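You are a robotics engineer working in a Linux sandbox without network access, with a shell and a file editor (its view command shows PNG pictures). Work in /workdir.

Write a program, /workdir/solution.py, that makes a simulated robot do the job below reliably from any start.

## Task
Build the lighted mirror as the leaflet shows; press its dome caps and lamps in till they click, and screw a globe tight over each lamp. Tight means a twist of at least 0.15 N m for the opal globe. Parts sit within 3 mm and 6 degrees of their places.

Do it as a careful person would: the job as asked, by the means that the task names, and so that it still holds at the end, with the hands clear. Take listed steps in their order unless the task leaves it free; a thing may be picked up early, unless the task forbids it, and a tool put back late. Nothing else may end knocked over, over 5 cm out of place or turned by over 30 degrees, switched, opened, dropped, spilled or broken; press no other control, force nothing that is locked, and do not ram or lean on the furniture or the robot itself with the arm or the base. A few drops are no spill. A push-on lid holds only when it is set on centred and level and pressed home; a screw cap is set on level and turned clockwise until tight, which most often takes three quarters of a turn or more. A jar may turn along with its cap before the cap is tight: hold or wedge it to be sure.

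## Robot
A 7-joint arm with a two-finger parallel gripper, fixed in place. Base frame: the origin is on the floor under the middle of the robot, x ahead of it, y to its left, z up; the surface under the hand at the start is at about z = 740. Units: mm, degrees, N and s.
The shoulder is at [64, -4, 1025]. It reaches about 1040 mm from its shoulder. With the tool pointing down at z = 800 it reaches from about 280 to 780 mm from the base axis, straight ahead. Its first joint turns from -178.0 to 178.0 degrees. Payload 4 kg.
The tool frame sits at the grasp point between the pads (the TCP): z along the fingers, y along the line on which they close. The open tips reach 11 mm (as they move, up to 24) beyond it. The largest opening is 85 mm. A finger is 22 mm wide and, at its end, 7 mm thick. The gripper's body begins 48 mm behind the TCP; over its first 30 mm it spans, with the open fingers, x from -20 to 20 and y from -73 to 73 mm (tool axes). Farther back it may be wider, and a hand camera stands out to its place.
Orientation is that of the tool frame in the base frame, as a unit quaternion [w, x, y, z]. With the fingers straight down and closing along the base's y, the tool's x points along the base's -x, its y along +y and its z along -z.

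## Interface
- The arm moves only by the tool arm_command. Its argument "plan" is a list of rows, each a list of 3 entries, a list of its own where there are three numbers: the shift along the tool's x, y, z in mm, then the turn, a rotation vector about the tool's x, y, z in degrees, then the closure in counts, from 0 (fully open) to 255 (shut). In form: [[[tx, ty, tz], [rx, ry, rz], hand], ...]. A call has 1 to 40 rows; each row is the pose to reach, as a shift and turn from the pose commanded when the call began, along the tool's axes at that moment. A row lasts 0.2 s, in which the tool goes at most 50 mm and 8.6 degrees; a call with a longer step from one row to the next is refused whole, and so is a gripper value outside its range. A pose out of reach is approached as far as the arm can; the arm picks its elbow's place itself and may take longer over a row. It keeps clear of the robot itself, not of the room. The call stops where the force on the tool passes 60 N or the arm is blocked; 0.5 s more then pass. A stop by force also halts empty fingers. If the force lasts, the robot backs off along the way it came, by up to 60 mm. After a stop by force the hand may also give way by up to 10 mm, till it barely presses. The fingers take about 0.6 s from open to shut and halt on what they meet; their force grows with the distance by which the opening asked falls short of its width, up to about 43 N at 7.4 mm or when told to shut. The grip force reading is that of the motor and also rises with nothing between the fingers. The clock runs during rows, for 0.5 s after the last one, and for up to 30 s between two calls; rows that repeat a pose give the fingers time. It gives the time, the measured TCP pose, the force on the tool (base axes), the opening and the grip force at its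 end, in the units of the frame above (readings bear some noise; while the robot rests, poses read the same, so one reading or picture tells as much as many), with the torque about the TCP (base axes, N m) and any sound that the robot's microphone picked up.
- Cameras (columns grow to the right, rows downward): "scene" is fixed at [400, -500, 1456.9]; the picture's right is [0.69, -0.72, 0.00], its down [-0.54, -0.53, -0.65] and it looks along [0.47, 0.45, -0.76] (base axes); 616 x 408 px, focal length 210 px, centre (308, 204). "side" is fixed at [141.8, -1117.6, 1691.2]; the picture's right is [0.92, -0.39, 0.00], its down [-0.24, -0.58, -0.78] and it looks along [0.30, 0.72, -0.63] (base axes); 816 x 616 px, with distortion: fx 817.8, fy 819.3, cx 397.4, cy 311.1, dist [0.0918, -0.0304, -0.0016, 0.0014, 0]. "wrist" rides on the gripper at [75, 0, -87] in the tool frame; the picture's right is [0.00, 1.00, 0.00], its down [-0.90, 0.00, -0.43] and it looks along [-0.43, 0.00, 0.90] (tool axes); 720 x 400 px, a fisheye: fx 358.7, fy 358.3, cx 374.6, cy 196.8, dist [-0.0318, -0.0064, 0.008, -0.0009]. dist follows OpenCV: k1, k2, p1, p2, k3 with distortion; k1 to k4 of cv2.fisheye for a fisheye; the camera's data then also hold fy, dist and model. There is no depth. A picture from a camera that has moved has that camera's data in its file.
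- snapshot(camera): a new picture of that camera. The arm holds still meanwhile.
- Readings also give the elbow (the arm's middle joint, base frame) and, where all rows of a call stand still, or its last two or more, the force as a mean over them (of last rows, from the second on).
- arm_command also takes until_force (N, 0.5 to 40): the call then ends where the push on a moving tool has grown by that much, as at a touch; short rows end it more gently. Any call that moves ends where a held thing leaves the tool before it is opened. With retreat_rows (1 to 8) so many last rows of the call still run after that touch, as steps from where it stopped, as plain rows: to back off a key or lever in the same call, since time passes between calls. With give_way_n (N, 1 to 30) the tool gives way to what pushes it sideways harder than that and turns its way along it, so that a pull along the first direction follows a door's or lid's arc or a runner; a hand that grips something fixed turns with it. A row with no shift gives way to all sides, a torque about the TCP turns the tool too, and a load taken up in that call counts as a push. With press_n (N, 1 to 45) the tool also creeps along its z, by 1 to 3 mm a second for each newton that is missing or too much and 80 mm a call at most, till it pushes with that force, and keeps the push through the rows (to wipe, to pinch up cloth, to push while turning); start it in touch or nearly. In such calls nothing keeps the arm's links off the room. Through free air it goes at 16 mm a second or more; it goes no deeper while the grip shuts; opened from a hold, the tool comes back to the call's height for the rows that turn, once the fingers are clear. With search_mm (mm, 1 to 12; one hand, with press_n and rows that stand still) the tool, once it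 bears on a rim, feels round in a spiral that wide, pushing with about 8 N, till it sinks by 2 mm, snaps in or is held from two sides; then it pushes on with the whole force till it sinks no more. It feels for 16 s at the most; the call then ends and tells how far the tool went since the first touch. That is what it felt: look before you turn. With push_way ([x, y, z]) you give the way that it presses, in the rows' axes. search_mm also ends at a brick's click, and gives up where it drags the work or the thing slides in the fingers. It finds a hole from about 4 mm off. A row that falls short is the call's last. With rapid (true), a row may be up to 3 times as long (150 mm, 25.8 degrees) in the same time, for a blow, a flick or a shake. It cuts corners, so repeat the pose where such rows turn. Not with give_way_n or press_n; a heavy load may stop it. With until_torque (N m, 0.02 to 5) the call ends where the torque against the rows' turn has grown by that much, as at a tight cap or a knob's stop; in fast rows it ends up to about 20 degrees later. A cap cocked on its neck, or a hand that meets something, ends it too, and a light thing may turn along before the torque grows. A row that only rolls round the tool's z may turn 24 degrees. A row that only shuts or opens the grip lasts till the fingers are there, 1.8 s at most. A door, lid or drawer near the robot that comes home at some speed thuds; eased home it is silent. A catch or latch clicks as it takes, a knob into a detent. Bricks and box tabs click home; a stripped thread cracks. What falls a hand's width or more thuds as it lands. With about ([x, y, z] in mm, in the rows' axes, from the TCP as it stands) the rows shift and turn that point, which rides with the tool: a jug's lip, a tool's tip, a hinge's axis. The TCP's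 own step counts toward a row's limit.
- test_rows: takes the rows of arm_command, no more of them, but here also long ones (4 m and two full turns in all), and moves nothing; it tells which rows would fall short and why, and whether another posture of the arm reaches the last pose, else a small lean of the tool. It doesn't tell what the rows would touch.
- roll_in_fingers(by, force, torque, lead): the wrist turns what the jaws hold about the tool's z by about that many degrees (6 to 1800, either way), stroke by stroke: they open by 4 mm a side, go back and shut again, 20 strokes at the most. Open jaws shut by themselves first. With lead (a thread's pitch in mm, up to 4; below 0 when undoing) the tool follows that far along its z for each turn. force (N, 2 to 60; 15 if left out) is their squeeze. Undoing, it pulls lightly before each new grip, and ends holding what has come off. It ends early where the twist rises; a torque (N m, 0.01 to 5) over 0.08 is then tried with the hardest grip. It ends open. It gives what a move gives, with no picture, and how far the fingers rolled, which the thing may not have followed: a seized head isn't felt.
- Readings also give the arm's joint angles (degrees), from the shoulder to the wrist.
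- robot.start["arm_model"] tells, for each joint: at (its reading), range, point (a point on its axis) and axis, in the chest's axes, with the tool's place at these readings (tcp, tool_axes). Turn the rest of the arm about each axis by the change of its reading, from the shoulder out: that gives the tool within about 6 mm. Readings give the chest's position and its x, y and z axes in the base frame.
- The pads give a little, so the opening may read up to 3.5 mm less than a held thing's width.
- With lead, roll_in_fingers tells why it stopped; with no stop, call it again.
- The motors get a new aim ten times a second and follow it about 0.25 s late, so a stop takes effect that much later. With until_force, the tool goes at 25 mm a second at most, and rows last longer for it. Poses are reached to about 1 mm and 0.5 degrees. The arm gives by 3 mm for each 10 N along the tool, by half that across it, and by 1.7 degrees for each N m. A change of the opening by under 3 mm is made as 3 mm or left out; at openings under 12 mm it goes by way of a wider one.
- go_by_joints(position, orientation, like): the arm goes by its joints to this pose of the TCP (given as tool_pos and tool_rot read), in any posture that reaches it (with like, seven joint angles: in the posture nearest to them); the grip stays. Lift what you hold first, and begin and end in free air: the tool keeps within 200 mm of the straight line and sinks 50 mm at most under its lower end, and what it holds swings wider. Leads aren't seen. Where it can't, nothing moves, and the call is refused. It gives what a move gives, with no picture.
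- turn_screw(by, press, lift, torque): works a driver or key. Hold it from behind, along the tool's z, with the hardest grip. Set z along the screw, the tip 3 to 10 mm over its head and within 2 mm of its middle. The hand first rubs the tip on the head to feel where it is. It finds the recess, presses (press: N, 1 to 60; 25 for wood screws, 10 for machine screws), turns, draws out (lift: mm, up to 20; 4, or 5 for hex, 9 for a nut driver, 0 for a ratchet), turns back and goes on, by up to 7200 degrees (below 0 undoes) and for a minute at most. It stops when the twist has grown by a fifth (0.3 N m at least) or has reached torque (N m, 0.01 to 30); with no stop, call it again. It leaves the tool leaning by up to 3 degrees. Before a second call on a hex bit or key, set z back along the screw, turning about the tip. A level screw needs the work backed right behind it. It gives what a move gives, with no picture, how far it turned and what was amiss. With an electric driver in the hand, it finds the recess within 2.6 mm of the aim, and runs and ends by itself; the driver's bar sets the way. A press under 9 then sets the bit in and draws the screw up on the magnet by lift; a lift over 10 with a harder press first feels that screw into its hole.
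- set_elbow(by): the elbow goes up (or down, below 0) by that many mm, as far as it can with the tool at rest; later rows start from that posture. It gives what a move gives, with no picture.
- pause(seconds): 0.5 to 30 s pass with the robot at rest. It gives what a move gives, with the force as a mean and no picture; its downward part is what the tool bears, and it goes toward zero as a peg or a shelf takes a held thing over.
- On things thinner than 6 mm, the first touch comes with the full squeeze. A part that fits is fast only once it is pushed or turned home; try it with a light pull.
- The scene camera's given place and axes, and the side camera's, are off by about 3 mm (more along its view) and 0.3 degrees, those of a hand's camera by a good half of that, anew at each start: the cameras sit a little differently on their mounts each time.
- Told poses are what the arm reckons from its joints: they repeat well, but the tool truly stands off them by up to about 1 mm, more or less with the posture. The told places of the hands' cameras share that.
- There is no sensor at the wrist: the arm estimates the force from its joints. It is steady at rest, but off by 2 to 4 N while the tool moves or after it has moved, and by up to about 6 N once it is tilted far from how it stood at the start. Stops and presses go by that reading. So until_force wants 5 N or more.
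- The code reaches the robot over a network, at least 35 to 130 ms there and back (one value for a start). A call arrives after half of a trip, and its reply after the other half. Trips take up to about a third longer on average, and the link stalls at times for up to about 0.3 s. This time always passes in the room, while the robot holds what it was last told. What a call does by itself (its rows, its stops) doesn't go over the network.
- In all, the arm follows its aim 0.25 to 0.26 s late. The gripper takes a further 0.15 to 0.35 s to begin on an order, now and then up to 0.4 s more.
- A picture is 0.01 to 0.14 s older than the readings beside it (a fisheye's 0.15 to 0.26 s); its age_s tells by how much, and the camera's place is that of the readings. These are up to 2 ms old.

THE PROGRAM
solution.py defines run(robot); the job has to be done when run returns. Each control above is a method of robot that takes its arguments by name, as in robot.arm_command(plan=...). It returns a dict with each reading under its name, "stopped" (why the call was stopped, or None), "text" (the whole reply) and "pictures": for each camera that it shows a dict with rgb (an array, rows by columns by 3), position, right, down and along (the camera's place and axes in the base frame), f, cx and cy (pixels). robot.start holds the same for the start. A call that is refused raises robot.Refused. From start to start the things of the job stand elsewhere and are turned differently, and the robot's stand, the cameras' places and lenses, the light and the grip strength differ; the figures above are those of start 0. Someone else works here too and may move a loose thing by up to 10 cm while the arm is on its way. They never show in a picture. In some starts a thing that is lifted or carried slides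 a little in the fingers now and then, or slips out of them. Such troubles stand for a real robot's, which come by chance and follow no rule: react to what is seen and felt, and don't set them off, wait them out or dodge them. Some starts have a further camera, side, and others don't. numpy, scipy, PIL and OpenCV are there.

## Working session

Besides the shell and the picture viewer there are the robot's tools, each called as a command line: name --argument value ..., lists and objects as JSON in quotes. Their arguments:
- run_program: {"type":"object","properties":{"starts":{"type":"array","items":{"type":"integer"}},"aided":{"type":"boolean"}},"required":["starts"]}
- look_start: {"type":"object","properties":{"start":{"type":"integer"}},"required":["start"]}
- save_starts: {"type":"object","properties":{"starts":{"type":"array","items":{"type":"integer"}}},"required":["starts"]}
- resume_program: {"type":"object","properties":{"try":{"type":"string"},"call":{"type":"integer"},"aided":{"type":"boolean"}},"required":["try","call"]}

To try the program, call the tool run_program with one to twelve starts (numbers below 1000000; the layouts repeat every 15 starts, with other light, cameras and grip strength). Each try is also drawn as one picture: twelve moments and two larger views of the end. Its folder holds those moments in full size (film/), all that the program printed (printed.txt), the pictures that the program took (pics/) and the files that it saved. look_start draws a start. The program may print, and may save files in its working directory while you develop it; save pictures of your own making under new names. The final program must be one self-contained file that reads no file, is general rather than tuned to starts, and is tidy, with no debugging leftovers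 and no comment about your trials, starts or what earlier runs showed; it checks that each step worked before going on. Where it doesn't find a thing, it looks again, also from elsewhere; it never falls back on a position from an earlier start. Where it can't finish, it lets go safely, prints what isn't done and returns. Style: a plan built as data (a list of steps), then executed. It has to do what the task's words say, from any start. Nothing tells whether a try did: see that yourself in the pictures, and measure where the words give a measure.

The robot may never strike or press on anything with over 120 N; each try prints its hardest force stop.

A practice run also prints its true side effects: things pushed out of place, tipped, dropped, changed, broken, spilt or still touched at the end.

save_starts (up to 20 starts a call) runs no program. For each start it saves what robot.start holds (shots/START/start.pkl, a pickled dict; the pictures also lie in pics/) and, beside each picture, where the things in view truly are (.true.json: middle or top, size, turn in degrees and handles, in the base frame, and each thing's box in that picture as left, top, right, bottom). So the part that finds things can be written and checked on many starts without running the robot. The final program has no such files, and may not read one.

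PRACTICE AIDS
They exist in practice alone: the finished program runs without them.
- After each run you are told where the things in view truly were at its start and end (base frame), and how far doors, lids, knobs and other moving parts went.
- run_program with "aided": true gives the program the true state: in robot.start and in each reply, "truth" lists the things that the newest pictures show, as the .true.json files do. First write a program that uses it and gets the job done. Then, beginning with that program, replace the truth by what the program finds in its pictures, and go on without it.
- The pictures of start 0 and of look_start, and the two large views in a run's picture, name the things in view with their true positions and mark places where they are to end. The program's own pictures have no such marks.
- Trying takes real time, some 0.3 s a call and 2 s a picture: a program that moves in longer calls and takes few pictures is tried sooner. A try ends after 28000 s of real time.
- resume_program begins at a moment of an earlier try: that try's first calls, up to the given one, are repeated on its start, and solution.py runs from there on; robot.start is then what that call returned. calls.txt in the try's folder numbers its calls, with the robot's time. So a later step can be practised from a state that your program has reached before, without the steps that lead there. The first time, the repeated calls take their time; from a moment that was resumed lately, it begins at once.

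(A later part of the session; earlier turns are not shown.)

```bash
cd /workdir && cat src/30_things.py src/50_arm.py
```

```text
# ---------------------------------------------------------------- the things of the job

FRAME_BODY = Edged(np.vstack([slab(np.subtract(FRAME_HALF, inset), z) for inset, z in
                              ((4, 0), (1.2, 1.2), (0, 4), (0, 18), (1.2, 20.8), (4, FRAME_TOP))]), BLUE, 1)
FRAME_PANEL = Edged(slab(PANEL_HALF, FRAME_TOP), BLUE, -1)
FRAME_RINGS = [Edged(turned_shape((16.1, FRAME_TOP), (16.1, 24.2), (8, SOCKET_TOP), count=48) + (*at, 0), BLUE, -1,
                     straight=False) for at in SOCKETS]
PANE_GLASS = Edged(slab(PANE_HALF, 0, PANE_THICK), RED, 0)
PANE_BOSS = turned_shape((BOSS_RADIUS, 0), (BOSS_RADIUS, BOSS_TOP)) + (BOSS_AT, 0, 0)
BOSS_RIM = Edged(turned_shape((BOSS_RADIUS, BOSS_TOP), count=48) + (BOSS_AT, 0, 0), GREEN, 0, straight=False)
PANE_POINTS = dotted([PANE_GLASS.points], 8)
BOARD_EDGE = Edged(slab(BOARD_HALF, BOARD_TOP), RED, 1)
RACK_BODY = Edged(slab(RACK_HALF, BOARD_TOP, RACK_TOP), BLUE, 1)
LEAFLET_SHEET = Edged(apply(rot_y(LEAFLET_LEAN), box((0,), (-LEAFLET_HALF, LEAFLET_HALF), (0, LEAFLET_LENGTH))), BLUE, 1)


@dataclass(eq=False)
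class Kind:
    """A kind of small part. Its axes: z from the middle of its foot toward its top."""
    name: str
    look: Painted
    middle: float       # height of its middle over the foot
    radius: float       # of a ball round the middle that holds it
    contacts: np.ndarray  # where pads can bear on it from the side
    rests: tuple        # tilts at which it lies still, the handiest first
    pitches: tuple      # range of the hand's pitch in which it can be put in
    spins: int          # in how many ways round it goes in
    entry: float        # how far above its seat it first meets the pin or socket
    bare: float         # how much of it, from the foot up, the fingers must leave free
    hover: float        # how far above its seat it is clear to move sideways
    give: tuple         # how far gripping may move it, along and about its axes (y is the line of closing)

    @cached_property
    def points(self):
        return np.vstack(self.look.pieces)

    def lying(self, centre, heading, tilt):
        """The pose with the middle at centre and the top leaning away from heading."""
        return flat_pose(*centre, heading) @ rot_y(-tilt) @ shift(0, 0, -self.middle)


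def on_axis(low, high):
    return np.array([(0, 0, z) for z in np.linspace(low, high, 17)])


CAP = Kind("dome cap",
           Painted([turned_shape((7.9, 0), (7.9, 5), (7.5, 9), (6, 11.5), (3.5, 13.2), (1, 14))], GOLD, shiny=True),
           middle=7.0, radius=11.0, contacts=on_axis(1, 9), rests=(0, 90, 180), pitches=(-16, 16), spins=24,
           entry=8.0, bare=2.2, hover=22.0, give=())
LAMP = Kind("capsule lamp",
            Painted([turned_shape((7.12, 10), (7.12, 29.6), (5, 31.7)), box((-6.05, 6.05), (-2.7, 2.7), (0, 10))], WHITE,
                    [(apply(rot_z(a), box((7.12,), (-1.63, 1.63), (z - 1.86, z + 1.86))), rot_z(a)[:3, 0])
                     for a in range(0, 360, 60) for z in (14.6, 20.1, 25.6)]),
            middle=17.0, radius=18.0, contacts=on_axis(12, 29), rests=(90,), pitches=(-46, -15), spins=2,
            entry=8.0, bare=9.0, hover=24.0, give=(0, 0, 3, 0, 0, 30))
GLOBE = Kind("opal globe",
             Painted([turned_shape(*[(21.5 * math.sin(a), 24.5 + 21.5 * math.cos(a))
                                     for a in np.radians(np.arange(0, 141, 10))], count=36),
                      turned_shape((12.5, 0), (12.5, 9))], WHITE),
             middle=24.5, radius=27.5, contacts=box((-5, 0, 5), (-5, 0, 5), (18.5, 24.5, 30.5)),
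             rests=(0, 67, 105, 150), pitches=(-3, 3), spins=24, entry=7.0, bare=9.0, hover=46.0, give=())


@dataclass(eq=False)
class Part:
    kind: Kind
    pose: np.ndarray
    likeness: float = 1.0

    @property
    def centre(self):
        return apply(self.pose, (0, 0, self.kind.middle))

    @property
    def points(self):
        return apply(self.pose, self.kind.points)

    @property
    def bulk(self):
        """Flat-topped bodies that cover it. Low parts count as higher, so that no finger is planned onto one."""
        if self.kind is not GLOBE:
            return [self.points + 6 * UP]
        return [np.vstack([self.points[:, :2].T, np.full(len(self.points), self.centre[2] + 10)]).T] + [
            turned_shape(ring) + self.centre for ring in ((19.5, 16), (15, 22))]

    @property
    def tilt(self):
        return angle_between(self.pose[:3, 2], UP)

    def axes(self, side=None):
        """Axes at the middle with z along the part, and y toward side or else level."""
        z = self.pose[:3, 2]
        if side is None:
            side = np.cross(UP, z) if abs(z[2]) < 0.99 else self.pose[:3, 1]
        x = np.cross(side, z) / norm(np.cross(side, z))
        axes = shift(*self.centre)
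        axes[:3, :3] = np.column_stack([x, np.cross(z, x), z])
        return axes

    def overlaps(self, other):
        return norm(self.centre - other.centre) < 0.36 * (self.kind.radius + other.kind.radius)


def hole_evidence(views, part):
    """Over 0 where the dark hole shows at the foot of a cap or globe, below 0 where it should and doesn't."""
    rings = ((1.0, 0), (5.3, 0)) if part.kind is CAP else ((3.0, 0), (15.0, 30))
    evidence = 0
    for view in views:
        if angle_between(view.eye - part.pose[:3, 3], -part.pose[:3, 2]) < 60:
            hole, body = (view.at(view.rgb[..., RED], apply(part.pose, turned_shape(ring))) for ring in rings)
            evidence += 1 if np.median(hole) < 0.65 * np.percentile(body, 35) else -1
    return np.sign(evidence)


def refine(view, part, axes, slack):
    """Fits a part whose pose is nearly known; slack is along and about the given axes."""
    kind = part.kind
    patch = Patch(view, kind.look, part.centre, kind.radius + 10)
    rolls = (0, -20, 20, -40, 40) if slack[5] > 20 else (0,)
    pose = min((fit_drawing([patch], part.pose @ rot_z(roll), axes, slack, (4, 3, 2, 1.2, 0.8)) for roll in rolls),
               key=lambda pose: misfit([patch], pose, 0.7) + 0.002 * norm(turn_of(inverse(pose) @ part.pose)))
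    patch.behind = patch.surroundings(pose)
    pose = fit_drawing([patch], pose, axes, np.minimum(slack, (1, 1, 1, 2, 2, 5)), (1.2, 0.8))
    return Part(kind, pose, patch.likeness(pose))


def outline_misfit(patches, part):
    """The misfit of a part's outline alone: in each picture it may shift and change its size."""
    total = 0
    for patch in patches:
        axes = shift(*part.centre) @ swing(UP, patch.view.eye - part.centre)
        total += misfit([patch], fit_drawing([patch], part.pose, axes, (3, 3, 40, 0, 0, 0), (1.2, 0.8)), 0.7)
    return total


def measure(kind, views, centre):
    """Finds how a part lies near centre by trying the ways in which it can."""
    patches = [Patch(view, kind.look, centre, kind.radius + 12) for view in views]

    def best(poses, count, blur):
        return sorted(poses, key=lambda pose: misfit(patches, pose, blur))[:count]

    def fitted(pose, blurs):
        lies = pose[2, 2] < 0.9 and (kind is GLOBE or pose[2, 2] > -0.9)
        slack = 4, 6, 6, 20 * lies, {CAP: 0, LAMP: 6, GLOBE: 20}[kind] * lies, 30 * (kind is LAMP)
        return fit_drawing(patches, pose, Part(kind, pose).axes(), slack, blurs)

    def cost(pose):
        part, lies = Part(kind, pose), pose[2, 2] < 0.9
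        bias = 1 if kind is LAMP else 0.3 ** hole_evidence(views, part)
        if kind is CAP:
            return outline_misfit(patches, part) * bias * 1.6 ** lies
        unsteady = kind is GLOBE and 10 < part.tilt < 57
        return misfit(patches, pose, 0.7) * bias * 1.1 ** lies * 3 ** unsteady

    poses = []
    for tilt in kind.rests:
        if poses:
            centre = Part(kind, poses[0]).centre
        slides = (-8, 0, 8) if kind is LAMP else (0,)
        guesses = [kind.lying(centre, heading, tilt) @ shift(0, 0, slide)
                   for heading in (range(0, 360, 20) if tilt % 180 else [0]) for slide in slides]
        if poses and kind is CAP:
            poses += sorted(guesses, key=cost)[:2]
        else:
            poses += [fitted(pose, (4, 4, 3, 2, 1.5)) for pose in best(guesses, 3, 1.5 if poses else 4)]
    if kind is LAMP:
        poses = best([pose @ flip @ rot_z(roll) for pose in poses for roll in range(0, 180, 15)
                      for flip in (np.eye(4), shift(0, 0, 41) @ rot_x(180))], 4, 1.5)
    pose = min((fitted(pose, (2, 1.2, 0.7, 0.7)) for pose in poses), key=cost)
    return Part(kind, pose, float(np.mean([patch.likeness(pose) for patch in patches])))
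# ---------------------------------------------------------------- the arm

def closure_for(width):
    return int(round(np.clip((85.0 - width) * 3.0, 0, 255)))


class Arm:
    """Moves the tool to poses in the base frame. Rows count from the commanded pose, so that is tracked."""

    def __init__(self, robot):
        self.robot = robot
        self.state = robot.start
        self.aim = self.pose
        self.aim_samples = 1
        self.clicks = 0
        self.closure = closure_for(self.width)
        self.camera = Camera(robot.start["pictures"]["wrist"], self.pose)
        self.shoulder = np.add(robot.start["chest position"], robot.start["arm_model"]["point"][0]) * [1, 1, 0]
        self.shoulder[2] = robot.start["chest position"][2]

    @property
    def pose(self):
        w, x, y, z = self.state["tool_rot"]
        pose = shift(*self.state["tool_pos"])
        pose[:3, :3] = Rotation.from_quat([x, y, z, w]).as_matrix()
        return pose

    @property
    def width(self):
        return self.state["width"]

    @property
    def stopped(self):
        return self.state["stopped"] or ""

    @property
    def joints(self):
        return self.state["joint angles"]

    def look(self):
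        picture = self.robot.snapshot(camera="wrist")["pictures"]["wrist"]
        return View(self.camera, picture["rgb"], self.pose, self.width)

    def aimed(self, point, distance, heading, pitch):
        """The pose at which the camera looks straight at a point."""
        turn = hand_turn(heading, pitch)
        return shift(*(point - apply(turn @ self.camera.mount, (0, 0, distance)))) @ turn

    # -- reach

    def wrist_of(self, pose):
        return pose[..., :3, 3] - WRIST_TO_TCP * pose[..., :3, 2] - self.shoulder

    def strain(self, poses):
        """How near poses come to the arm's limits: 0 is easy, over 1 is out of reach."""
        wrist = self.wrist_of(poses)
        span = np.linalg.norm(wrist, axis=-1, keepdims=True)
        along = wrist / span
        across = UP - along * along[..., 2:]
        across /= np.linalg.norm(across, axis=-1, keepdims=True)
        foot = np.clip((UPPER_ARM ** 2 - FOREARM ** 2 + span ** 2) / (2 * span), -UPPER_ARM, UPPER_ARM)
        forearm = wrist - along * foot - across * np.sqrt(UPPER_ARM ** 2 - foot ** 2)
        forearm /= np.linalg.norm(forearm, axis=-1, keepdims=True)
        x, y, z = (poses[..., :3, i] for i in range(3))
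        bend = np.degrees(np.arccos(np.clip((forearm * z).sum(-1), -1, 1)))
        sideways = np.cross(across, along)
        hinge = np.cross(forearm, z) + 0.3 * sideways
        roll = np.degrees(np.arctan2((hinge * x).sum(-1), -(hinge * y).sum(-1)))
        twist = np.degrees(np.arccos(np.clip((hinge * sideways).sum(-1) / np.linalg.norm(hinge, axis=-1), -1, 1)))
        heading = np.degrees(np.arctan2(x[..., 1] + y[..., 0], x[..., 0] - y[..., 1])
                             - np.arctan2(wrist[..., 1], wrist[..., 0]))
        span = span[..., 0]
        return np.maximum.reduce([(span - 620) / (FULL_SPAN - 620), (400 - span) / 90, (bend - 80) / 25,
                                  (30 - bend) / 40, (np.abs(roll) - 105) / 45, (np.abs(wrap(heading)) - 120) / 45,
                                  (twist - 70) / 40, np.zeros_like(span)])

    @property
    def awkward(self):
        """Whether the arm has drifted far from its plain posture."""
        return self.state["elbow"][2] < self.shoulder[2] + 60 or (self.joints[5] < -20 and abs(self.joints[4]) > 90)

    def reaches(self, *goals):
        """Whether the arm can go straight through these poses in its present posture."""
        poses = [self.aim]
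        for goal in goals:
            poses += self.path(poses[-1], goal, 90.0, 16.0)
        picks = np.unique(np.linspace(1, len(poses) - 1, 40).round().astype(int))
        plan, turn = [], np.zeros(3)
        for step in (inverse(self.aim) @ poses[i] for i in picks):
            short = turn_of(step)
            turn = min(short, short * (1 - 360 / max(norm(short), 1)), key=lambda option: norm(option - turn))
            plan.append([step[:3, 3].tolist(), turn.tolist(), self.closure])
        return "would fall short" not in self.robot.test_rows(plan=plan)["text"]

    def eased(self, pose, span=FULL_SPAN):
        """The pose, leant about the TCP as little as brings the wrist within span of the shoulder."""
        for _ in range(3):
            wrist = self.wrist_of(pose)
            axis = np.cross(pose[:3, 2], wrist) / norm(wrist)
            if norm(wrist) > span and norm(axis) > 0.3:
                lean = math.degrees((norm(wrist) - span) / WRIST_TO_TCP) / norm(axis) ** 2
                pose = turned_at(pose, rot(axis * lean), pose[:3, 3])
        return pose

    def path(self, start, goal, step=45.0, turn=8.0):
        """Poses from start to goal; the hand turns the way round that its last joint allows."""
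        (lean0, heading0), (lean1, heading1) = lean_and_heading(start), lean_and_heading(goal)
        side0, side1 = bearing(self.wrist_of(start)), bearing(self.wrist_of(goal))
        roll0 = wrap(heading0 - side0)
        if abs(roll0) > 150 and abs(self.joints[6]) > 100:
            roll0 = self.joints[6] + wrap(roll0 - self.joints[6])
        spin = wrap(heading1 - heading0)
        if abs(spin) > 10:
            spin = wrap(heading1 - side1) + side1 - roll0 - side0
        way = goal[:3, 3] - start[:3, 3]
        count = max(1, math.ceil(norm(way) / step), math.ceil(math.hypot(norm(lean1 - lean0), spin) / turn))
        while True:
            poses = [self.eased(shift(*(start[:3, 3] + way * t)) @ rot(lean0 + (lean1 - lean0) * t)
                                @ hand_turn(heading0 + spin * t)) for t in np.arange(count + 1) / count]
            if max(norm(turn_of(a.T @ b)) for a, b in zip(poses, poses[1:])) <= turn + 0.01:
                return poses[1:]
            count += 1

    # -- moves

    def rows(self, rows, **options):
        """One call of arm_command; rows are (shift, turn) pairs."""
        plan = [[[float(v) for v in way], [float(v) for v in turn], self.closure] for way, turn in rows]
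        self.state = self.robot.arm_command(plan=plan, **options)
        self.clicks += any(line.startswith("heard") and ("snap" in line or "click" in line)
                           for line in self.state["text"].splitlines())
        way, turn = rows[-1]
        if "on the row's line" in self.state["text"] and norm(way) > 1 and norm(turn) < 2:
            share = np.dot(way, (inverse(self.aim) @ self.pose)[:3, 3]) / np.dot(way, way)
            self.aim, self.aim_samples = self.aim @ nudge(share * np.concatenate(rows[-1])), min(self.aim_samples, 2)
        elif self.stopped or "press_n" in options:
            self.aim, self.aim_samples = self.pose, 0
        else:
            self.aim = self.aim @ nudge(np.concatenate(rows[-1]))

    def _learn_aim(self):
        """In free air the tool stands at the commanded pose but for friction, which averages out."""
        miss = inverse(self.aim) @ self.pose
        if norm(miss[:3, 3]) > 2.5 or norm(turn_of(miss)) > 1.5:
            self.aim_samples = 0
        self.aim_samples += 1
        self.aim = self.aim @ nudge(np.concatenate([miss[:3, 3], turn_of(miss)]) * max(1 / self.aim_samples, 0.2))

    def follow(self, poses, rest=2, **options):
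        """Goes through poses in as few calls as will do; returns False where a call was stopped."""
        poses = list(poses) + [poses[-1]] * rest
        while poses:
            rows, base = [], inverse(self.aim)
            for pose in poses[:40]:
                local = base @ pose
                way, turn = local[:3, 3], turn_of(local)
                last_way, last_turn = rows[-1] if rows else (np.zeros(3), np.zeros(3))
                if rows and (norm(turn - last_turn) > 8.5 or norm(way - last_way) > 49.5):
                    break
                rows.append((way, turn))
            self.rows(rows, **options)
            if self.stopped:
                return False
            poses = poses[len(rows):]
        return True

    def move(self, *goals, step=40.0):
        """Straight moves through free air, easing round the corners."""
        for corners in (goals, goals[-1:]):
            poses = [self.aim]
            for corner in corners:
                poses += self.path(poses[-1], corner, step, 7.5)
                poses.append(poses[-1])
            if not self.follow(poses[1:], rest=1):
                raise Trouble(f"the arm {self.stopped}")
            miss = inverse(self.aim) @ self.pose
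            self._learn_aim()
            if norm(miss[:3, 3]) < 8 and norm(turn_of(miss)) < 4:
                return
        raise Trouble("the arm fell short of a pose")

    def rise(self, by, step=15.0):
        self.move(raised(self.aim, by), step=step)

    def lower(self, goal, beyond, force=7.0, gently=7.0):
        """Sinks to goal, or up to so far beyond, until it touches. Gives the height over goal at which it ended."""
        near = raised(goal, min(gently, self.aim[2, 3] - goal[2, 3]))
        poses = self.path(self.aim, near, 5.0) + self.path(near, raised(goal, -beyond), 1.3)
        if not self.follow(poses, rest=1, until_force=force) and "as was asked" not in self.stopped:
            raise Trouble(f"the arm {self.stopped}")
        return self.pose[2, 3] - goal[2, 3]

    def press(self, force):
        """Pushes straight down, from a touch, until the push has grown by force."""
        self.lower(self.aim, 0.8 * force + 6, force)

    def search(self, force, width):
        """Feels for a hole under what the hand holds."""
        self.stay(10, press_n=force, search_mm=width, push_way=(-self.aim[2, :3]).tolist())

    def roll(self, angle):
        """Turns the hand about its own axis."""
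        turns = np.linspace(0, angle, math.ceil(abs(angle) / 20) + 1)[1:]
        self.rows([(np.zeros(3), turn * UP) for turn in [*turns, angle]])
        if self.stopped:
            raise Trouble(f"the arm {self.stopped}")

    def lift_elbow(self):
        """Takes the elbow back up where it has drifted to a side."""
        if abs(self.joints[2]) > 30:
            self.state = self.robot.set_elbow(by=300)

    def unscrew(self, angle):
        """Turns what the fingers stand round anticlockwise until it comes off its thread."""
        self.state = self.robot.roll_in_fingers(by=-angle, lead=-THREAD_PITCH, force=30)
        self.aim, self.aim_samples = self.pose, 0

    def go_by_joints(self, goal):
        """Goes to a pose in the plain posture, elbow up."""
        side = bearing(self.wrist_of(goal))
        x, y, z, w = Rotation.from_matrix(goal[:3, :3]).as_quat()
        like = [side, 20.0, 0.0, 90.0, 0.0, 60.0, wrap(lean_and_heading(goal)[1] - side)]
        self.state = self.robot.go_by_joints(position=goal[:3, 3].tolist(), orientation=[w, x, y, z], like=like)
        self.aim, self.aim_samples = (self.pose, 0) if self.stopped else (goal, 2)

    def stay(self, rows=1, **options):
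        self.rows([(np.zeros(3), np.zeros(3))] * rows, **options)

    def open(self, width):
        self.closure = closure_for(width)
        self.stay()

    def grip(self, width):
        """Grips a thing of this width with full force, and yet stops short of anything much thinner."""
        self.open(width - 11 if width > 20 else 0)
```

```bash
cd /workdir && cat src/20_camera.py src/25_fitting.py; cat t/g1.py t/m9.py t/ed.py
```

```text
# ---------------------------------------------------------------- the hand's camera

class Camera:
    """What all pictures share: the lens, the camera's place on the hand, and the colour of the wood."""

    def __init__(self, picture, tool):
        u, _, vt = np.linalg.svd(np.column_stack([picture[k] for k in ("right", "down", "along")]))
        told = shift(*picture["position"])
        told[:3, :3] = u @ vt
        self.mount = inverse(tool) @ told
        self.focal = np.array([picture["f"], picture["fy"]])
        self.centre = np.array([picture["cx"], picture["cy"]])
        self.distortion = picture["dist"]
        self.wood = np.ones(2, np.float32)


class View:
    """A fisheye picture with the place of the hand that took it."""

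    def __init__(self, camera, rgb, tool, width):
        self.camera, self.rgb, self.tool, self.width = camera, np.ascontiguousarray(rgb), tool, width
        self.mirror = None      # the height of the mirror under the thing looked at

    @property
    def pose(self):
        return self.tool @ self.camera.mount

    @property
    def eye(self):
        return self.pose[:3, 3]

    def project(self, points):
        pose, k = self.pose, self.camera.distortion
        local = (np.asarray(points, float) - pose[:3, 3]) @ pose[:3, :3]
        radius = np.hypot(local[..., 0], local[..., 1]) + 1e-9
        angle = np.arctan2(radius, local[..., 2])
        square = np.minimum(angle, 1.3) ** 2
        bent = angle * (1 + square * (k[0] + square * (k[1] + square * (k[2] + square * k[3]))))
        return local[..., :2] * (bent / radius)[..., None] * self.camera.focal + self.camera.centre

    @cached_property
    def colour(self):
        """Red and blue over green: shade and exposure drop out."""
        smooth = cv2.GaussianBlur(self.rgb.astype(np.float32), (0, 0), 0.6) + 4
        return smooth[..., ::2] / smooth[..., 1:2]

    @cached_property
    def tint(self):
        """How much more red and blue than the wood each pixel holds."""
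        return self.colour / self.camera.wood - 1

    @cached_property
    def light(self):
        """How bright each pixel is beside the rest of the picture."""
        green = self.rgb[..., 1].astype(np.float32)
        return green / np.percentile(green[self.clear > 0], 60)

    @cached_property
    def clear(self):
        """1 where the picture shows the room, 0 on the fingers and outside the lens."""
        height, width = self.rgb.shape[:2]
        rows, columns = np.mgrid[:height, :width]
        (cx, cy), focal = self.camera.centre, self.camera.focal[0]
        mask = ((np.hypot(columns - cx, rows - cy) < LENS_RADIUS * focal) & (rows < cy + PALM_ROW * focal))
        mask = mask.astype(np.uint8)
        for piece in finger_pieces(self.width):
            self.paint(mask, apply(self.tool, piece), 0, margin=2)
        mask[[0, 1, -2, -1]] = mask[:, [0, 1, -2, -1]] = 0
        return mask

    def paint(self, image, points, value, margin=0):
        """Fills the outline of a convex body."""
        hull = np.round(cv2.convexHull(self.project(points).astype(np.float32))).astype(np.int32)
        cv2.fillConvexPoly(image, hull, value)
        if margin:
            cv2.polylines(image, [hull], True, value, 2 * margin)

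    def without(self, bodies):
        """This view with the outlines of convex bodies left out."""
        view = copy.copy(self)
        view.tint, view.clear = self.tint, self.clear.copy()
        for body in bodies:
            self.paint(view.clear, body, 0, margin=2)
        return view

    def on_frame(self, glass):
        """This view for a thing on the frame: white things become plain white, all else ground, and glare unseen."""
        view, inside = copy.copy(self), np.zeros_like(self.clear)
        self.paint(inside, glass, 1)
        white, to_pink = np.float32(WHITE), np.subtract(PINK, WHITE, dtype=np.float32)
        doubts = [inside * (0.9 - self.light) / 0.2, 1.5 * (self.tint - white) @ to_pink / norm(to_pink) ** 2 - 0.25,
                  1 - self.tint[..., 1] / 0.12]
        share = cv2.morphologyEx(1 - np.clip(np.max(doubts, 0), 0, 1).astype(np.float32), cv2.MORPH_CLOSE, disc(3))
        view.tint, view.mirror = share[..., None] * white, glass[:, 2].max()
        glare = cv2.morphologyEx(inside * (self.rgb.min(-1) > 242), cv2.MORPH_OPEN, disc(1))
        view.clear = self.clear * (1 - cv2.dilate(glare, disc(2)))
        return view

    def at(self, image, points):
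        """What an image of this view's size holds where the points appear."""
        return sample(image, self.project(points)[None])[0]


def sample(image, pixels):
    """The image at pixels (rows by columns by 2), 0 outside it."""
    return cv2.remap(image, pixels.astype(np.float32), None, cv2.INTER_LINEAR)


def wood_colour(views):
    """The warmest of the common colours of these pictures."""
    colours = np.concatenate([v.colour[(v.clear > 0) & (v.light > 0.6)][::7] for v in views])
    counts = cv2.GaussianBlur(np.histogram2d(*colours.T, bins=200, range=[(0, 2)] * 2)[0], (0, 0), 2)
    peaks = np.argwhere((counts >= cv2.dilate(counts, disc(5))) & (counts > 0.3 * counts.max()))
    wood = (max(peaks, key=lambda peak: peak[0] - peak[1]) + 0.5) / 100
    return np.median(colours[np.abs(colours - wood).max(1) < 0.07], 0).astype(np.float32)
# ---------------------------------------------------------------- fitting shapes to pictures

RED, GREEN, BLUE = 0, 1, 2


@dataclass
class Edged:
    """A convex piece whose outline shows as a step in one colour: inside brighter (1), darker (-1) or either (0)."""
    points: np.ndarray
    channel: int
    sign: int
    straight: bool = True
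    of_hand: bool = False


def outline(view, points, straight):
    """Points on the outline of a convex body under the camera, and its outward direction in the picture."""
    rays = points - view.eye
    corners = points[cv2.convexHull((rays[:, :2] / -rays[:, 2:]).astype(np.float32), returnPoints=False)[:, 0]]
    sides = np.roll(corners, -1, 0) - corners
    lengths = np.linalg.norm(sides, axis=1)
    spacing = norm(rays.mean(0)) / 150
    counts = np.maximum(1, np.round(lengths / spacing).astype(int)) if straight else (lengths < 5).astype(int)
    side = np.repeat(np.arange(len(corners)), counts)
    share = np.concatenate([(np.arange(n) + 0.5) / max(n, 1) for n in counts])
    marks = corners[side] + sides[side] * share[:, None]
    along = view.project(marks + 0.01 * sides[side]) - view.project(marks)
    return marks, along[:, ::-1] * [-1, 1] / (np.linalg.norm(along, axis=1, keepdims=True) + 1e-12)


def find_edges(view, piece, pose, reach):
    """Looks across the outline for its step. Gives the marks that found one, where, their normals, and how many looked."""
    marks, normals = outline(view, apply(pose, piece.points), piece.straight)
    offsets = np.arange(-reach - 2, reach + 2.1, 0.5)
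    pixels = view.project(marks)[:, None] + offsets[:, None] * normals[:, None]
    seen = (sample(view.clear, pixels).min(1) > 0) | piece.of_hand
    profile = sample(view.rgb[..., piece.channel].astype(np.float32), pixels)
    step = -ndimage.gaussian_filter1d(profile, 1.6, order=1) / (np.median(profile, 1, keepdims=True) + 20)
    step = step * piece.sign if piece.sign else np.abs(step)
    best = (step * (1 - 0.4 * (offsets / offsets[-1]) ** 2))[:, 2:-2].argmax(1) + 2
    before, peak, after = (step[np.arange(len(marks)), best + i] for i in (-1, 0, 1))
    good = seen & (peak > 0.018) & (peak >= before) & (peak >= after)
    offset = offsets[best] + 0.25 * (after - before) / np.maximum(2 * peak - before - after, 1e-9)
    found = view.project(marks) + offset[:, None] * normals
    return apply(inverse(pose), marks[good]), found[good], normals[good], int(seen.sum())


def fit_edges(views, pieces, guess, slack, reaches=(6, 3, 2)):
    """The pose that lays the pieces' outlines on the pictures, and the share of outline that then fits.

    slack tells how far the thing may be from the guess, along and about its own axes.
    """
    six = np.zeros(6)
    for reach in reaches:
        edges = []
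        for view in views:
            marks, found, normals, looked = zip(*(find_edges(view, p, guess @ nudge(six), reach) for p in pieces))
            edges.append((view, np.concatenate(marks), np.concatenate(found), np.concatenate(normals), sum(looked)))

        def misses(values):
            pose = guess @ nudge(values)
            return np.concatenate([((view.project(apply(pose, marks)) - found) * normals).sum(1)
                                   for view, marks, found, normals, _ in edges])

        def costs(values):
            miss = misses(values)
            return np.concatenate([miss / np.sqrt(1 + (3 * miss / reach) ** 2), values / slack])

        six = least_squares(costs, six, x_scale=slack, max_nfev=12).x
    return guess @ nudge(six), np.sum(np.abs(misses(six)) < 1) / max(sum(e[4] for e in edges), 60)


def calibrate(views):
    """Corrects the camera's place on the hand from where the pads appear; in the mean picture only they stand out."""
    first = views[0]
    view = View(first.camera, np.mean([v.rgb for v in views], 0).astype(np.uint8), first.tool, first.width)
    pieces = [Edged(pad, RED, -1, of_hand=True) for pad in pads(view.width)]
    guesses = [view.tool @ shift(x, y, z) for x in (-2, 2) for y in (-3, 0, 3) for z in (-5, 0, 5)]
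    pose, fit = max((fit_edges([view], pieces, guess, np.array([3, 3, 3, 0.02, 0.02, 0.02]), (10, 6, 3, 2))
                     for guess in guesses), key=lambda result: result[1])
    if fit < 0.4:
        raise Trouble("the camera does not show the fingers")
    view.camera.mount = shift(*(inverse(pose) @ view.tool)[:3, 3]) @ view.camera.mount


@dataclass
class Painted:
    """A small thing as it looks: convex pieces in one tint, with flat marks (corners, normal) in yellow."""
    pieces: list
    tint: tuple
    marks: list = ()
    shiny: bool = False


class Patch:
    """The piece of a picture round a point, to be compared with drawings of a small thing."""

    FINE = 4

    def __init__(self, view, shape, point, radius):
        self.view, self.shape = view, shape
        half = math.ceil(radius * view.camera.focal[0] / norm(point - view.eye))
        self.size = 2 * half
        self.corner = np.round(view.project(point)) - half
        pixels = np.dstack(np.meshgrid(np.arange(self.size), np.arange(self.size))) + self.corner
        self.clear = sample(view.clear, pixels)[..., None].astype(np.float32)
        self.tint = sample(view.tint, pixels)
        if shape.shiny:
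            blue = sample(view.colour[..., 1], pixels) / view.camera.wood[1] - 1
            self.tint = self.metal(blue, sample(view.rgb[..., GREEN], pixels) > 235)[..., None] * np.float32(shape.tint)
        # What is unlike the wood may be another thing, so leaving it uncovered costs only so much.
        strength = np.linalg.norm(self.tint, axis=-1, keepdims=True)
        self.behind = self.tint * np.maximum(1 - 0.15 / (strength + 1e-6), 0)

    def metal(self, blue, glare):
        """How much of each pixel is yellow metal: less blue than the ground, or a gleam within that."""
        rim = np.hypot(*(np.mgrid[:self.size, :self.size] - self.size / 2)) > 0.35 * self.size
        metal = np.clip((np.clip(np.percentile(blue[rim], 30), -0.08, 0.2) - blue - 0.12) / 0.18, 0, 1)
        metal[glare & (blue < 0.25)] = 1
        solid = cv2.morphologyEx((metal > 0.5).astype(np.uint8), cv2.MORPH_OPEN, np.ones((2, 2), np.uint8))
        solid = ndimage.binary_fill_holes(cv2.morphologyEx(solid, cv2.MORPH_CLOSE, disc(max(1, self.size // 14))))
        metal = np.maximum(metal, cv2.erode(solid.astype(np.uint8), disc(1)))
        return cv2.GaussianBlur(metal.astype(np.float32), (0, 0), 0.6)

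    def draw(self, pose):
        """How much of each pixel the thing covers, and how much its marks do."""
        def fill(points, value):
            pixels = ((self.view.project(apply(image, points)) - self.corner + 0.5) * self.FINE - 0.5) * 16
            cv2.fillConvexPoly(canvas, cv2.convexHull(np.round(pixels).astype(np.int32)), value, shift=4)

        canvas = np.zeros((self.size * self.FINE, self.size * self.FINE, 2), np.uint8)
        images = [pose]
        if self.view.mirror is not None and self.shape.shiny:
            images.insert(0, shift(0, 0, 2 * self.view.mirror) @ np.diag([1, 1, -1, 1]) @ pose)
        for image in images:
            eye = apply(inverse(image), self.view.eye)
            for piece in self.shape.pieces:
                fill(piece, (255, 0))
            for corners, normal in self.shape.marks if self.view.mirror is None else ():
                if np.dot(eye - corners[0], normal) > 0:
                    fill(corners, (255, 255))
        cover = cv2.resize(canvas, (self.size, self.size), interpolation=cv2.INTER_AREA).astype(np.float32) / 255
        cover = cv2.GaussianBlur(cover, (0, 0), 0.9)
        return cover[..., :1], cover[..., 1:]

    def surroundings(self, pose):
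        """The tint behind the thing, carried in from just outside its outline."""
        hidden = ndimage.binary_dilation(self.draw(pose)[0][..., 0] > 0.3, iterations=4) | (self.clear[..., 0] == 0)
        nearest = ndimage.distance_transform_edt(hidden, return_distances=False, return_indices=True)
        return self.tint[nearest[0], nearest[1]]

    def misses(self, pose, blur):
        cover, marks = self.draw(pose)
        drawn = (1 - cover) * self.behind + (cover - marks) * np.float32(self.shape.tint) + marks * np.float32(YELLOW)
        return cv2.GaussianBlur((drawn - self.tint) * self.clear, (0, 0), blur).ravel()

    def likeness(self, pose):
        """The share of the drawing that the picture bears out, less the share of its border that looks the same."""
        cover, clear = self.draw(pose)[0][..., 0], self.clear[..., 0] > 0
        inside = clear & (cover > 0.8)
        border = clear & (cover < 0.02) & ndimage.binary_dilation(cover > 0.02, iterations=3)
        limit = 0.07 + 0.25 * abs(self.shape.tint[1])
        fits = np.linalg.norm(self.misses(pose, 0.7).reshape(self.size, self.size, 2), axis=-1) < limit
        same = np.linalg.norm(self.tint - self.shape.tint, axis=-1) < limit
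        area = max(inside.sum(), 0.35 * (cover > 0.8).sum(), 40)
        return (fits & inside).sum() / area - 0.6 * (same & border).sum() / max(border.sum(), 1)


def misfit(patches, pose, blur):
    return sum(float(np.sum(patch.misses(pose, blur) ** 2)) for patch in patches)


def fit_drawing(patches, guess, axes, slack, blurs):
    """The pose at which the drawings match the patches best; one step is taken at each blur.

    slack tells how far the thing may be from the guess, along and about the given axes.
    """
    six, slack, inner = np.zeros(6), np.asarray(slack, float), inverse(axes) @ guess
    free = np.flatnonzero(slack)
    for blur in blurs:
        def misses(values):
            return np.concatenate([patch.misses(axes @ nudge(values) @ inner, blur) for patch in patches])

        steps = np.array([0.3, 0.3, 0.3, 1.5, 1.5, 2.5]) * max(1, blur / 1.5)
        slopes = np.column_stack([(misses(six + step) - misses(six - step)) / (2 * step.sum())
                                  for step in np.diag(steps)[free]])
        pull = 0.3 / slack[free] ** 2
        six[free] -= np.linalg.solve(slopes.T @ slopes + np.diag(pull), slopes.T @ misses(six) + pull * six[free])
    return axes @ nudge(six) @ inner
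from t.m3 import *
import types,os
def fake_arm(d):
    st=pickle.load(open('shots/0/start.pkl','rb')); a=Arm(types.SimpleNamespace(start=st)); a.camera=camera_of(d); return a
def describe(g,T):
    if g.tool is None: return 'NONE'
    p=math.degrees(math.asin(g.tool[2,0])); h=wrap(bearing(g.tool[:3,1])+90-bearing(T.frame[:3,0]))
    return 'c %.2f head %d pitch %d open %.0f sq %d alpha %d rdy %d in-tool %s'%(g.cost,h,p,g.opening,g.hold.square,g.hold.pitch,g.hold.ready,apply(g.hold.pose,(0,0,g.hold.kind.middle)).round(1))
def table(d):
    f=d+'/table.pk'; K={k.name:k for k in(CAP,LAMP,GLOBE)}
    if not os.path.exists(f):
        T,vs,t=read(d); L=[(p.kind.name,p.pose,p.likeness) for p in T.loose]; T.loose=[]; pickle.dump((T,L),open(f,'wb'))
    T,L=pickle.load(open(f,'rb')); T.loose=[Part(K[n],p,l) for n,p,l in L]; T.pane_home=True; T.move_frame(T.frame)
    for p in T.loose: p.pose=T.grounded(p)
    return T
if __name__=='__main__':
  for d in sys.argv[2:]:
    print(d); d='runs/'+d; T=table(d); a=fake_arm(d); P=Planner(a,T); I=inverse(T.frame)
    for p in list(T.loose):
        if p.kind.name.split()[1][0] not in sys.argv[1]: continue
        T.seated={(LAMP,at):flat_pose(*at,SEAT_HEIGHT,90) for at in SOCKETS} if p.kind is GLOBE else {}
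        t=time.time(); r=T.relief(p); g=P.grasp(p,r); t1=time.time()-t; s=''
        if g.tool is not None and not g.hold.ready:
            a.aim=g.tool; t=time.time(); s=P.resting_place(g.hold,True,p.centre); s='| rest %.2f %s %.1fs'%(s.cost,apply(I,s.tool[:3,3]).round(),time.time()-t)
        print(p.kind.name[-5:],apply(I,p.centre).round(),'t%d'%p.tilt,describe(g,T),'%.1fs'%t1,s,flush=True)
# re-read later surveys of a run with the seated parts of that moment
from t.m3 import *
import re,os
K={k.name:k for k in(CAP,LAMP,GLOBE)}
def surveys(d):
    out=[]; seated={}; kind=at=None; snaps=[]
    for l in open(d+'/log.txt'):
        if l.startswith('=== STEP'):
            if at: seated[(kind,at)]=flat_pose(*at,SEAT_HEIGHT,90)
            kind=K.get(' '.join(l.split()[3:5])); at=None
        elif l.startswith('= present'): at=tuple(int(x) for x in re.findall(r'-?\d+',l)[:2])
        elif 'snap survey' in l: snaps.append(int(l.split()[0][1:]))
        elif l.startswith('= table'):
            out.append((snaps[-12:],dict(seated),kind is not None))
    return out
def later(d,k,first=None):
    cam=camera_of(d); snaps,seated,home=surveys(d)[k]; f=d+'/first.pk'
    if not os.path.exists(f):
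        T,_,_=read(d); T.loose=[]; pickle.dump(T,open(f,'wb'))
    T=pickle.load(open(f,'rb')); T.pane_home=home; T.move_frame(T.frame); T.seated=seated
    vs=[view(d+'/v%04d.pkl'%n,cam) for n in snaps]
    return T,vs,{k:c-sum(q is k for q,_ in seated) for k,c in COUNTS.items()}
CASES={'021_start37':[(LAMP,619,-32,773)],'021_start40':[(LAMP,569,40,773),(LAMP,560,12,791)],'021_start33':[(LAMP,648,-96,773)],
 '021_start30':[(GLOBE,614,-142,790)],'021_start35':[(GLOBE,475,-487,790)],'021_start41':[(GLOBE,580,39,790)],'021_start43':[(GLOBE,542,-150,788)]}
if __name__=='__main__':
    for r in sys.argv[2:] or CASES:
        for k in eval(sys.argv[1]):
            T,vs,w=later('runs/'+r,k); kind=CASES[r][0][0]; w={q:n*(q is kind) for q,n in w.items()}; t=time.time(); T.read(vs,w); I=inverse(T.frame)
            print(r,k,'%.0fs'%(time.time()-t),[(apply(I,p.centre).round().tolist(),round(p.likeness,2),round(p.tilt),min(round(norm(p.centre-c[1:])) for c in CASES[r])) for p in T.loose],flush=True)
def sub(f,a,b,n=1):
    f='/workdir/'+f; s=open(f).read(); assert s.count(a)>=1,(f,a); open(f,'w').write(s.replace(a,b) if n==0 else s.replace(a,b,n))
def between(f,a,b,new):
    f='/workdir/'+f; s=open(f).read(); i=s.index(a); j=s.index(b,i+1) if b else len(s); open(f,'w').write(s[:i]+new+s[j:])
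```

```bash
cd /workdir && ls runs | tail -40 && ls t && cat t/m3.py t/lg.sh && (timeout 500 python3 -m t.g1 g 021_start44 021_start42 016_start14 016_start10 016_start12 2>&1 | tail -40)
```

```text
015_start1
015_start12
015_start14
015_start2
015_start3
015_start4
015_start5
015_start6
015_start7
015_start9
016_start1
016_start10
016_start11
016_start12
016_start13
016_start14
016_start2
016_start3
016_start4
016_start6
016_start8
020_start15
020_start18
020_start20
020_start22
020_start25
020_start26
020_start28
020_start29
021_start30
021_start32
021_start33
021_start35
021_start37
021_start39
021_start40
021_start41
021_start42
021_start43
021_start44
a.py
b.py
base.py
c1.py
c10.py
c11.py
c2.py
c3.py
c4.py
c5.py
c6.py
c7.py
c8.py
c9.py
cam.py
data.py
dev.py
devjob.py
e1.py
e2.py
e3.py
e4.py
e5.py
e7.py
ed.py
f1.py
f2.py
f3.py
f4.py
faults.py
faults2.py
fin.py
g1.py
g2.py
g3.py
h1.py
k1.py
k2.py
l1.py
lg.sh
m1.py
m10.py
m11.py
m12.py
m2.py
m3.py
m4.py
m5.py
m6.py
m7.py
m8.py
m9.py
o1.py
p1.py
p2.py
p3.py
p4.py
s1.py
s2.py
shapefit.py
short.py
show.py
w1.py
w2.py
w3.py
w4.py
w5.py
x1.py
z.py
from t.data import *
import time
def chart_image(T,views):
    ch=T.chart; P=ch.ground+UP*(T.floor()+5)[...,None]; acc=0;W=1e-9
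    for v in views:
        px=v.project(P); d=v.eye-P; w=np.maximum(d[...,2]/np.linalg.norm(d,axis=2),0)**20*sample(v.clear,px)
        acc=acc+sample(v.rgb,px)*w[...,None]; W=W+w
    im=np.clip(acc/W[...,None]*1.3,0,255).astype(np.uint8); h=T.relief().heights-ch.level
    im=cv2.resize(im,None,fx=2,fy=2,interpolation=cv2.INTER_CUBIC); H=cv2.resize(h,None,fx=2,fy=2,interpolation=cv2.INTER_NEAREST)
    e=(cv2.dilate(H,np.ones((2,2)))-cv2.erode(H,np.ones((2,2))))>5; im[e]=(255,0,0)
    im=np.ascontiguousarray(im[::-1,::-1])
    for p in T.loose:
        c=ch.cells(p.centre)*2; cv2.putText(im,'%s %.2f t%d'%(p.kind.name.split()[1][0],p.likeness,p.tilt),(int(im.shape[1]-c[1])+10,int(im.shape[0]-c[0])),0,.45,(0,255,0))
    return im
def read(d):
    import os
    vs=views(d,"survey")[:9 if "015_" in d else 12]; t=time.time()
    F=spot_frame(views(d,'first')[:1] or vs[:3],np.array([60,0,1025])); T=Table(F); T.read(vs,{CAP:4,LAMP:6,GLOBE:6}); 
    return T,vs,time.time()-t
if __name__=='__main__':
    ims=[]
    for d in sys.argv[1:]:
        T,vs,t=read('runs/'+d); print(d,'%.1f s'%t,[sum(p.kind is k for p in T.loose) for k in(CAP,LAMP,GLOBE)]); I=inverse(T.frame)
        for n in('pane','board','rack','leaflet'):
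            p=getattr(T,n); print('  ',n,None if p is None else ((I@p)[:3,3].round(1),turn_of(I@p).round(1)),end='')
        print(); truth=[t for v in vs for t in v.truth or []]
        if truth:
          for p in T.loose:
            t=min(truth,key=lambda t:norm(t['centre']-p.centre)); 
            print('  ',p.kind.name[-5:],apply(I,p.centre).round(),'%.2f tilt %d'%(p.likeness,p.tilt),(p.centre-t['centre']).round(1) if norm(p.centre-t['centre'])<15 else '',t['tilt'], round(wrap(bearing(-p.pose[:3,2])-t['yaw'])) if p.kind is LAMP else '')
        ims.append(chart_image(T,vs))
    sheet(ims,1,'v/a.png')
#!/bin/bash
# t/lg.sh RUN from to : log lines between calls
awk -v a=${2:-0} -v b=${3:-99999} '/^#/{n=substr($1,2)+0} n>=a && n<=b' /workdir/runs/$1/log.txt | grep -v '^#[0-9]* snap ' | sed -e 's/ Tz [-0-9.]*//;s/, /,/g;s/ arm_//;s/  */ /g;s/stopped: //' -e "s/'until_force'/uf/" | cut -c1-${W:-210}
021_start44
globe [ 73. 273.  32.] t0 c 0.04 head 3 pitch 0 open 61 sq 1 alpha 0 rdy 1 in-tool [0.  0.  8.9] 0.2s 
globe [ -9. 293.  32.] t0 c 0.00 head 33 pitch 0 open 61 sq 1 alpha 0 rdy 1 in-tool [ 0.  -0.   8.9] 0.1s 
globe [228. 215.  22.] t62 NONE 0.1s 
globe [-261.  318.   24.] t0 c 0.01 head -56 pitch 0 open 61 sq 1 alpha 0 rdy 1 in-tool [-0.   0.   8.9] 0.1s 
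globe [-13. 367.  32.] t0 c 0.00 head 33 pitch 0 open 61 sq 1 alpha 0 rdy 1 in-tool [ 0.  -0.   8.9] 0.1s 
globe [237. 281.  24.] t0 c 3.71 head -26 pitch 44 open 53 sq 1 alpha 45 rdy 0 in-tool [ 3.1  0.  12. ] 0.2s | rest 2.27 [-156. -229.   31.] 0.4s
021_start42
globe [-282.  362.   24.] t0 c 0.00 head 0 pitch 0 open 61 sq 1 alpha 0 rdy 1 in-tool [0.  0.  8.9] 0.1s 
globe [  3. 368.  32.] t0 c 0.33 head 150 pitch 0 open 61 sq 1 alpha 0 rdy 1 in-tool [0.  0.  8.9] 0.1s 
globe [  2. 294.  32.] t0 c 0.02 head 30 pitch 0 open 61 sq 1 alpha 0 rdy 1 in-tool [0.  0.  8.9] 0.1s 
globe [-240.  144.   24.] t0 c 0.09 head -89 pitch 0 open 61 sq 1 alpha 0 rdy 1 in-tool [-0.   0.   8.9] 0.1s 
globe [ -2. 194.  32.] t0 c 0.00 head 0 pitch 0 open 61 sq 1 alpha 0 rdy 1 in-tool [-0.  -0.   8.9] 0.1s 
globe [108. 226.  33.] t0 c 0.70 head 60 pitch 0 open 61 sq 1 alpha 0 rdy 1 in-tool [-0.   0.   8.9] 0.1s 
016_start14
globe [ 73. 273.  32.] t0 c 0.03 head 3 pitch 0 open 61 sq 1 alpha 0 rdy 1 in-tool [-0.   0.   8.9] 0.1s 
globe [ -8. 293.  32.] t0 c 0.00 head 33 pitch 0 open 61 sq 1 alpha 0 rdy 1 in-tool [-0.   0.   8.9] 0.1s 
globe [-13. 367.  32.] t0 c 0.00 head 33 pitch 0 open 61 sq 1 alpha 0 rdy 1 in-tool [-0.   0.   8.9] 0.1s 
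globe [-261.  318.   24.] t0 c 0.02 head -56 pitch 0 open 61 sq 1 alpha 0 rdy 1 in-tool [0.  0.  8.9] 0.1s 
globe [237. 281.  24.] t0 c 3.70 head -26 pitch 44 open 53 sq 1 alpha 45 rdy 0 in-tool [ 3.1  0.  12. ] 0.3s | rest 2.28 [-155. -232.   31.] 0.5s
globe [227. 213.  24.] t59 NONE 0.1s 
016_start10
globe [-44. 466.  24.] t0 c 0.22 head 59 pitch 0 open 61 sq 1 alpha 0 rdy 1 in-tool [ 0.  -0.   8.9] 0.1s 
globe [  5. 369.  32.] t0 c 0.06 head 29 pitch 0 open 61 sq 1 alpha 0 rdy 1 in-tool [-0.  -0.   8.9] 0.1s 
globe [177. 267.  24.] t0 c 3.15 head 14 pitch 22 open 61 sq 1 alpha 22 rdy 0 in-tool [ 0.7 -0.   9.2] 0.1s | rest 1.75 [-160.  237.   33.] 0.5s
globe [237. 367.  24.] t0 c 3.33 head 44 pitch 44 open 61 sq 1 alpha 45 rdy 0 in-tool [-1.1  0.   7.8] 0.1s | rest 2.83 [-198. -315.   31.] 0.5s
globe [  5. 295.  32.] t0 c 0.00 head 29 pitch 0 open 61 sq 1 alpha 0 rdy 1 in-tool [-0.  -0.   8.9] 0.1s 
globe [270. 226.  24.] t0 c 6.01 head -30 pitch 44 open 53 sq 1 alpha 45 rdy 0 in-tool [ 3.1  0.  12. ] 0.2s | rest 2.78 [-195. -310.   31.] 0.5s
016_start12
globe [-280.  364.   24.] t0 c 0.00 head 0 pitch 0 open 61 sq 1 alpha 0 rdy 1 in-tool [-0.   0.   8.9] 0.1s 
globe [  5. 369.  32.] t0 c 0.34 head 29 pitch 0 open 61 sq 1 alpha 0 rdy 1 in-tool [-0.  -0.   8.9] 0.1s 
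globe [  5. 295.  32.] t0 c 0.02 head 29 pitch 0 open 61 sq 1 alpha 0 rdy 1 in-tool [ 0.  -0.   8.9] 0.1s 
globe [-238.  145.   24.] t0 c 0.09 head 0 pitch 0 open 61 sq 1 alpha 0 rdy 1 in-tool [-0.   0.   8.9] 0.1s 
globe [ -0. 195.  32.] t0 c 0.00 head 0 pitch 0 open 61 sq 1 alpha 0 rdy 1 in-tool [-0.  -0.   8.9] 0.1s 
globe [110. 227.  32.] t0 c 0.73 head 0 pitch 0 open 61 sq 1 alpha 0 rdy 1 in-tool [0.  0.  8.9] 0.1s 
```

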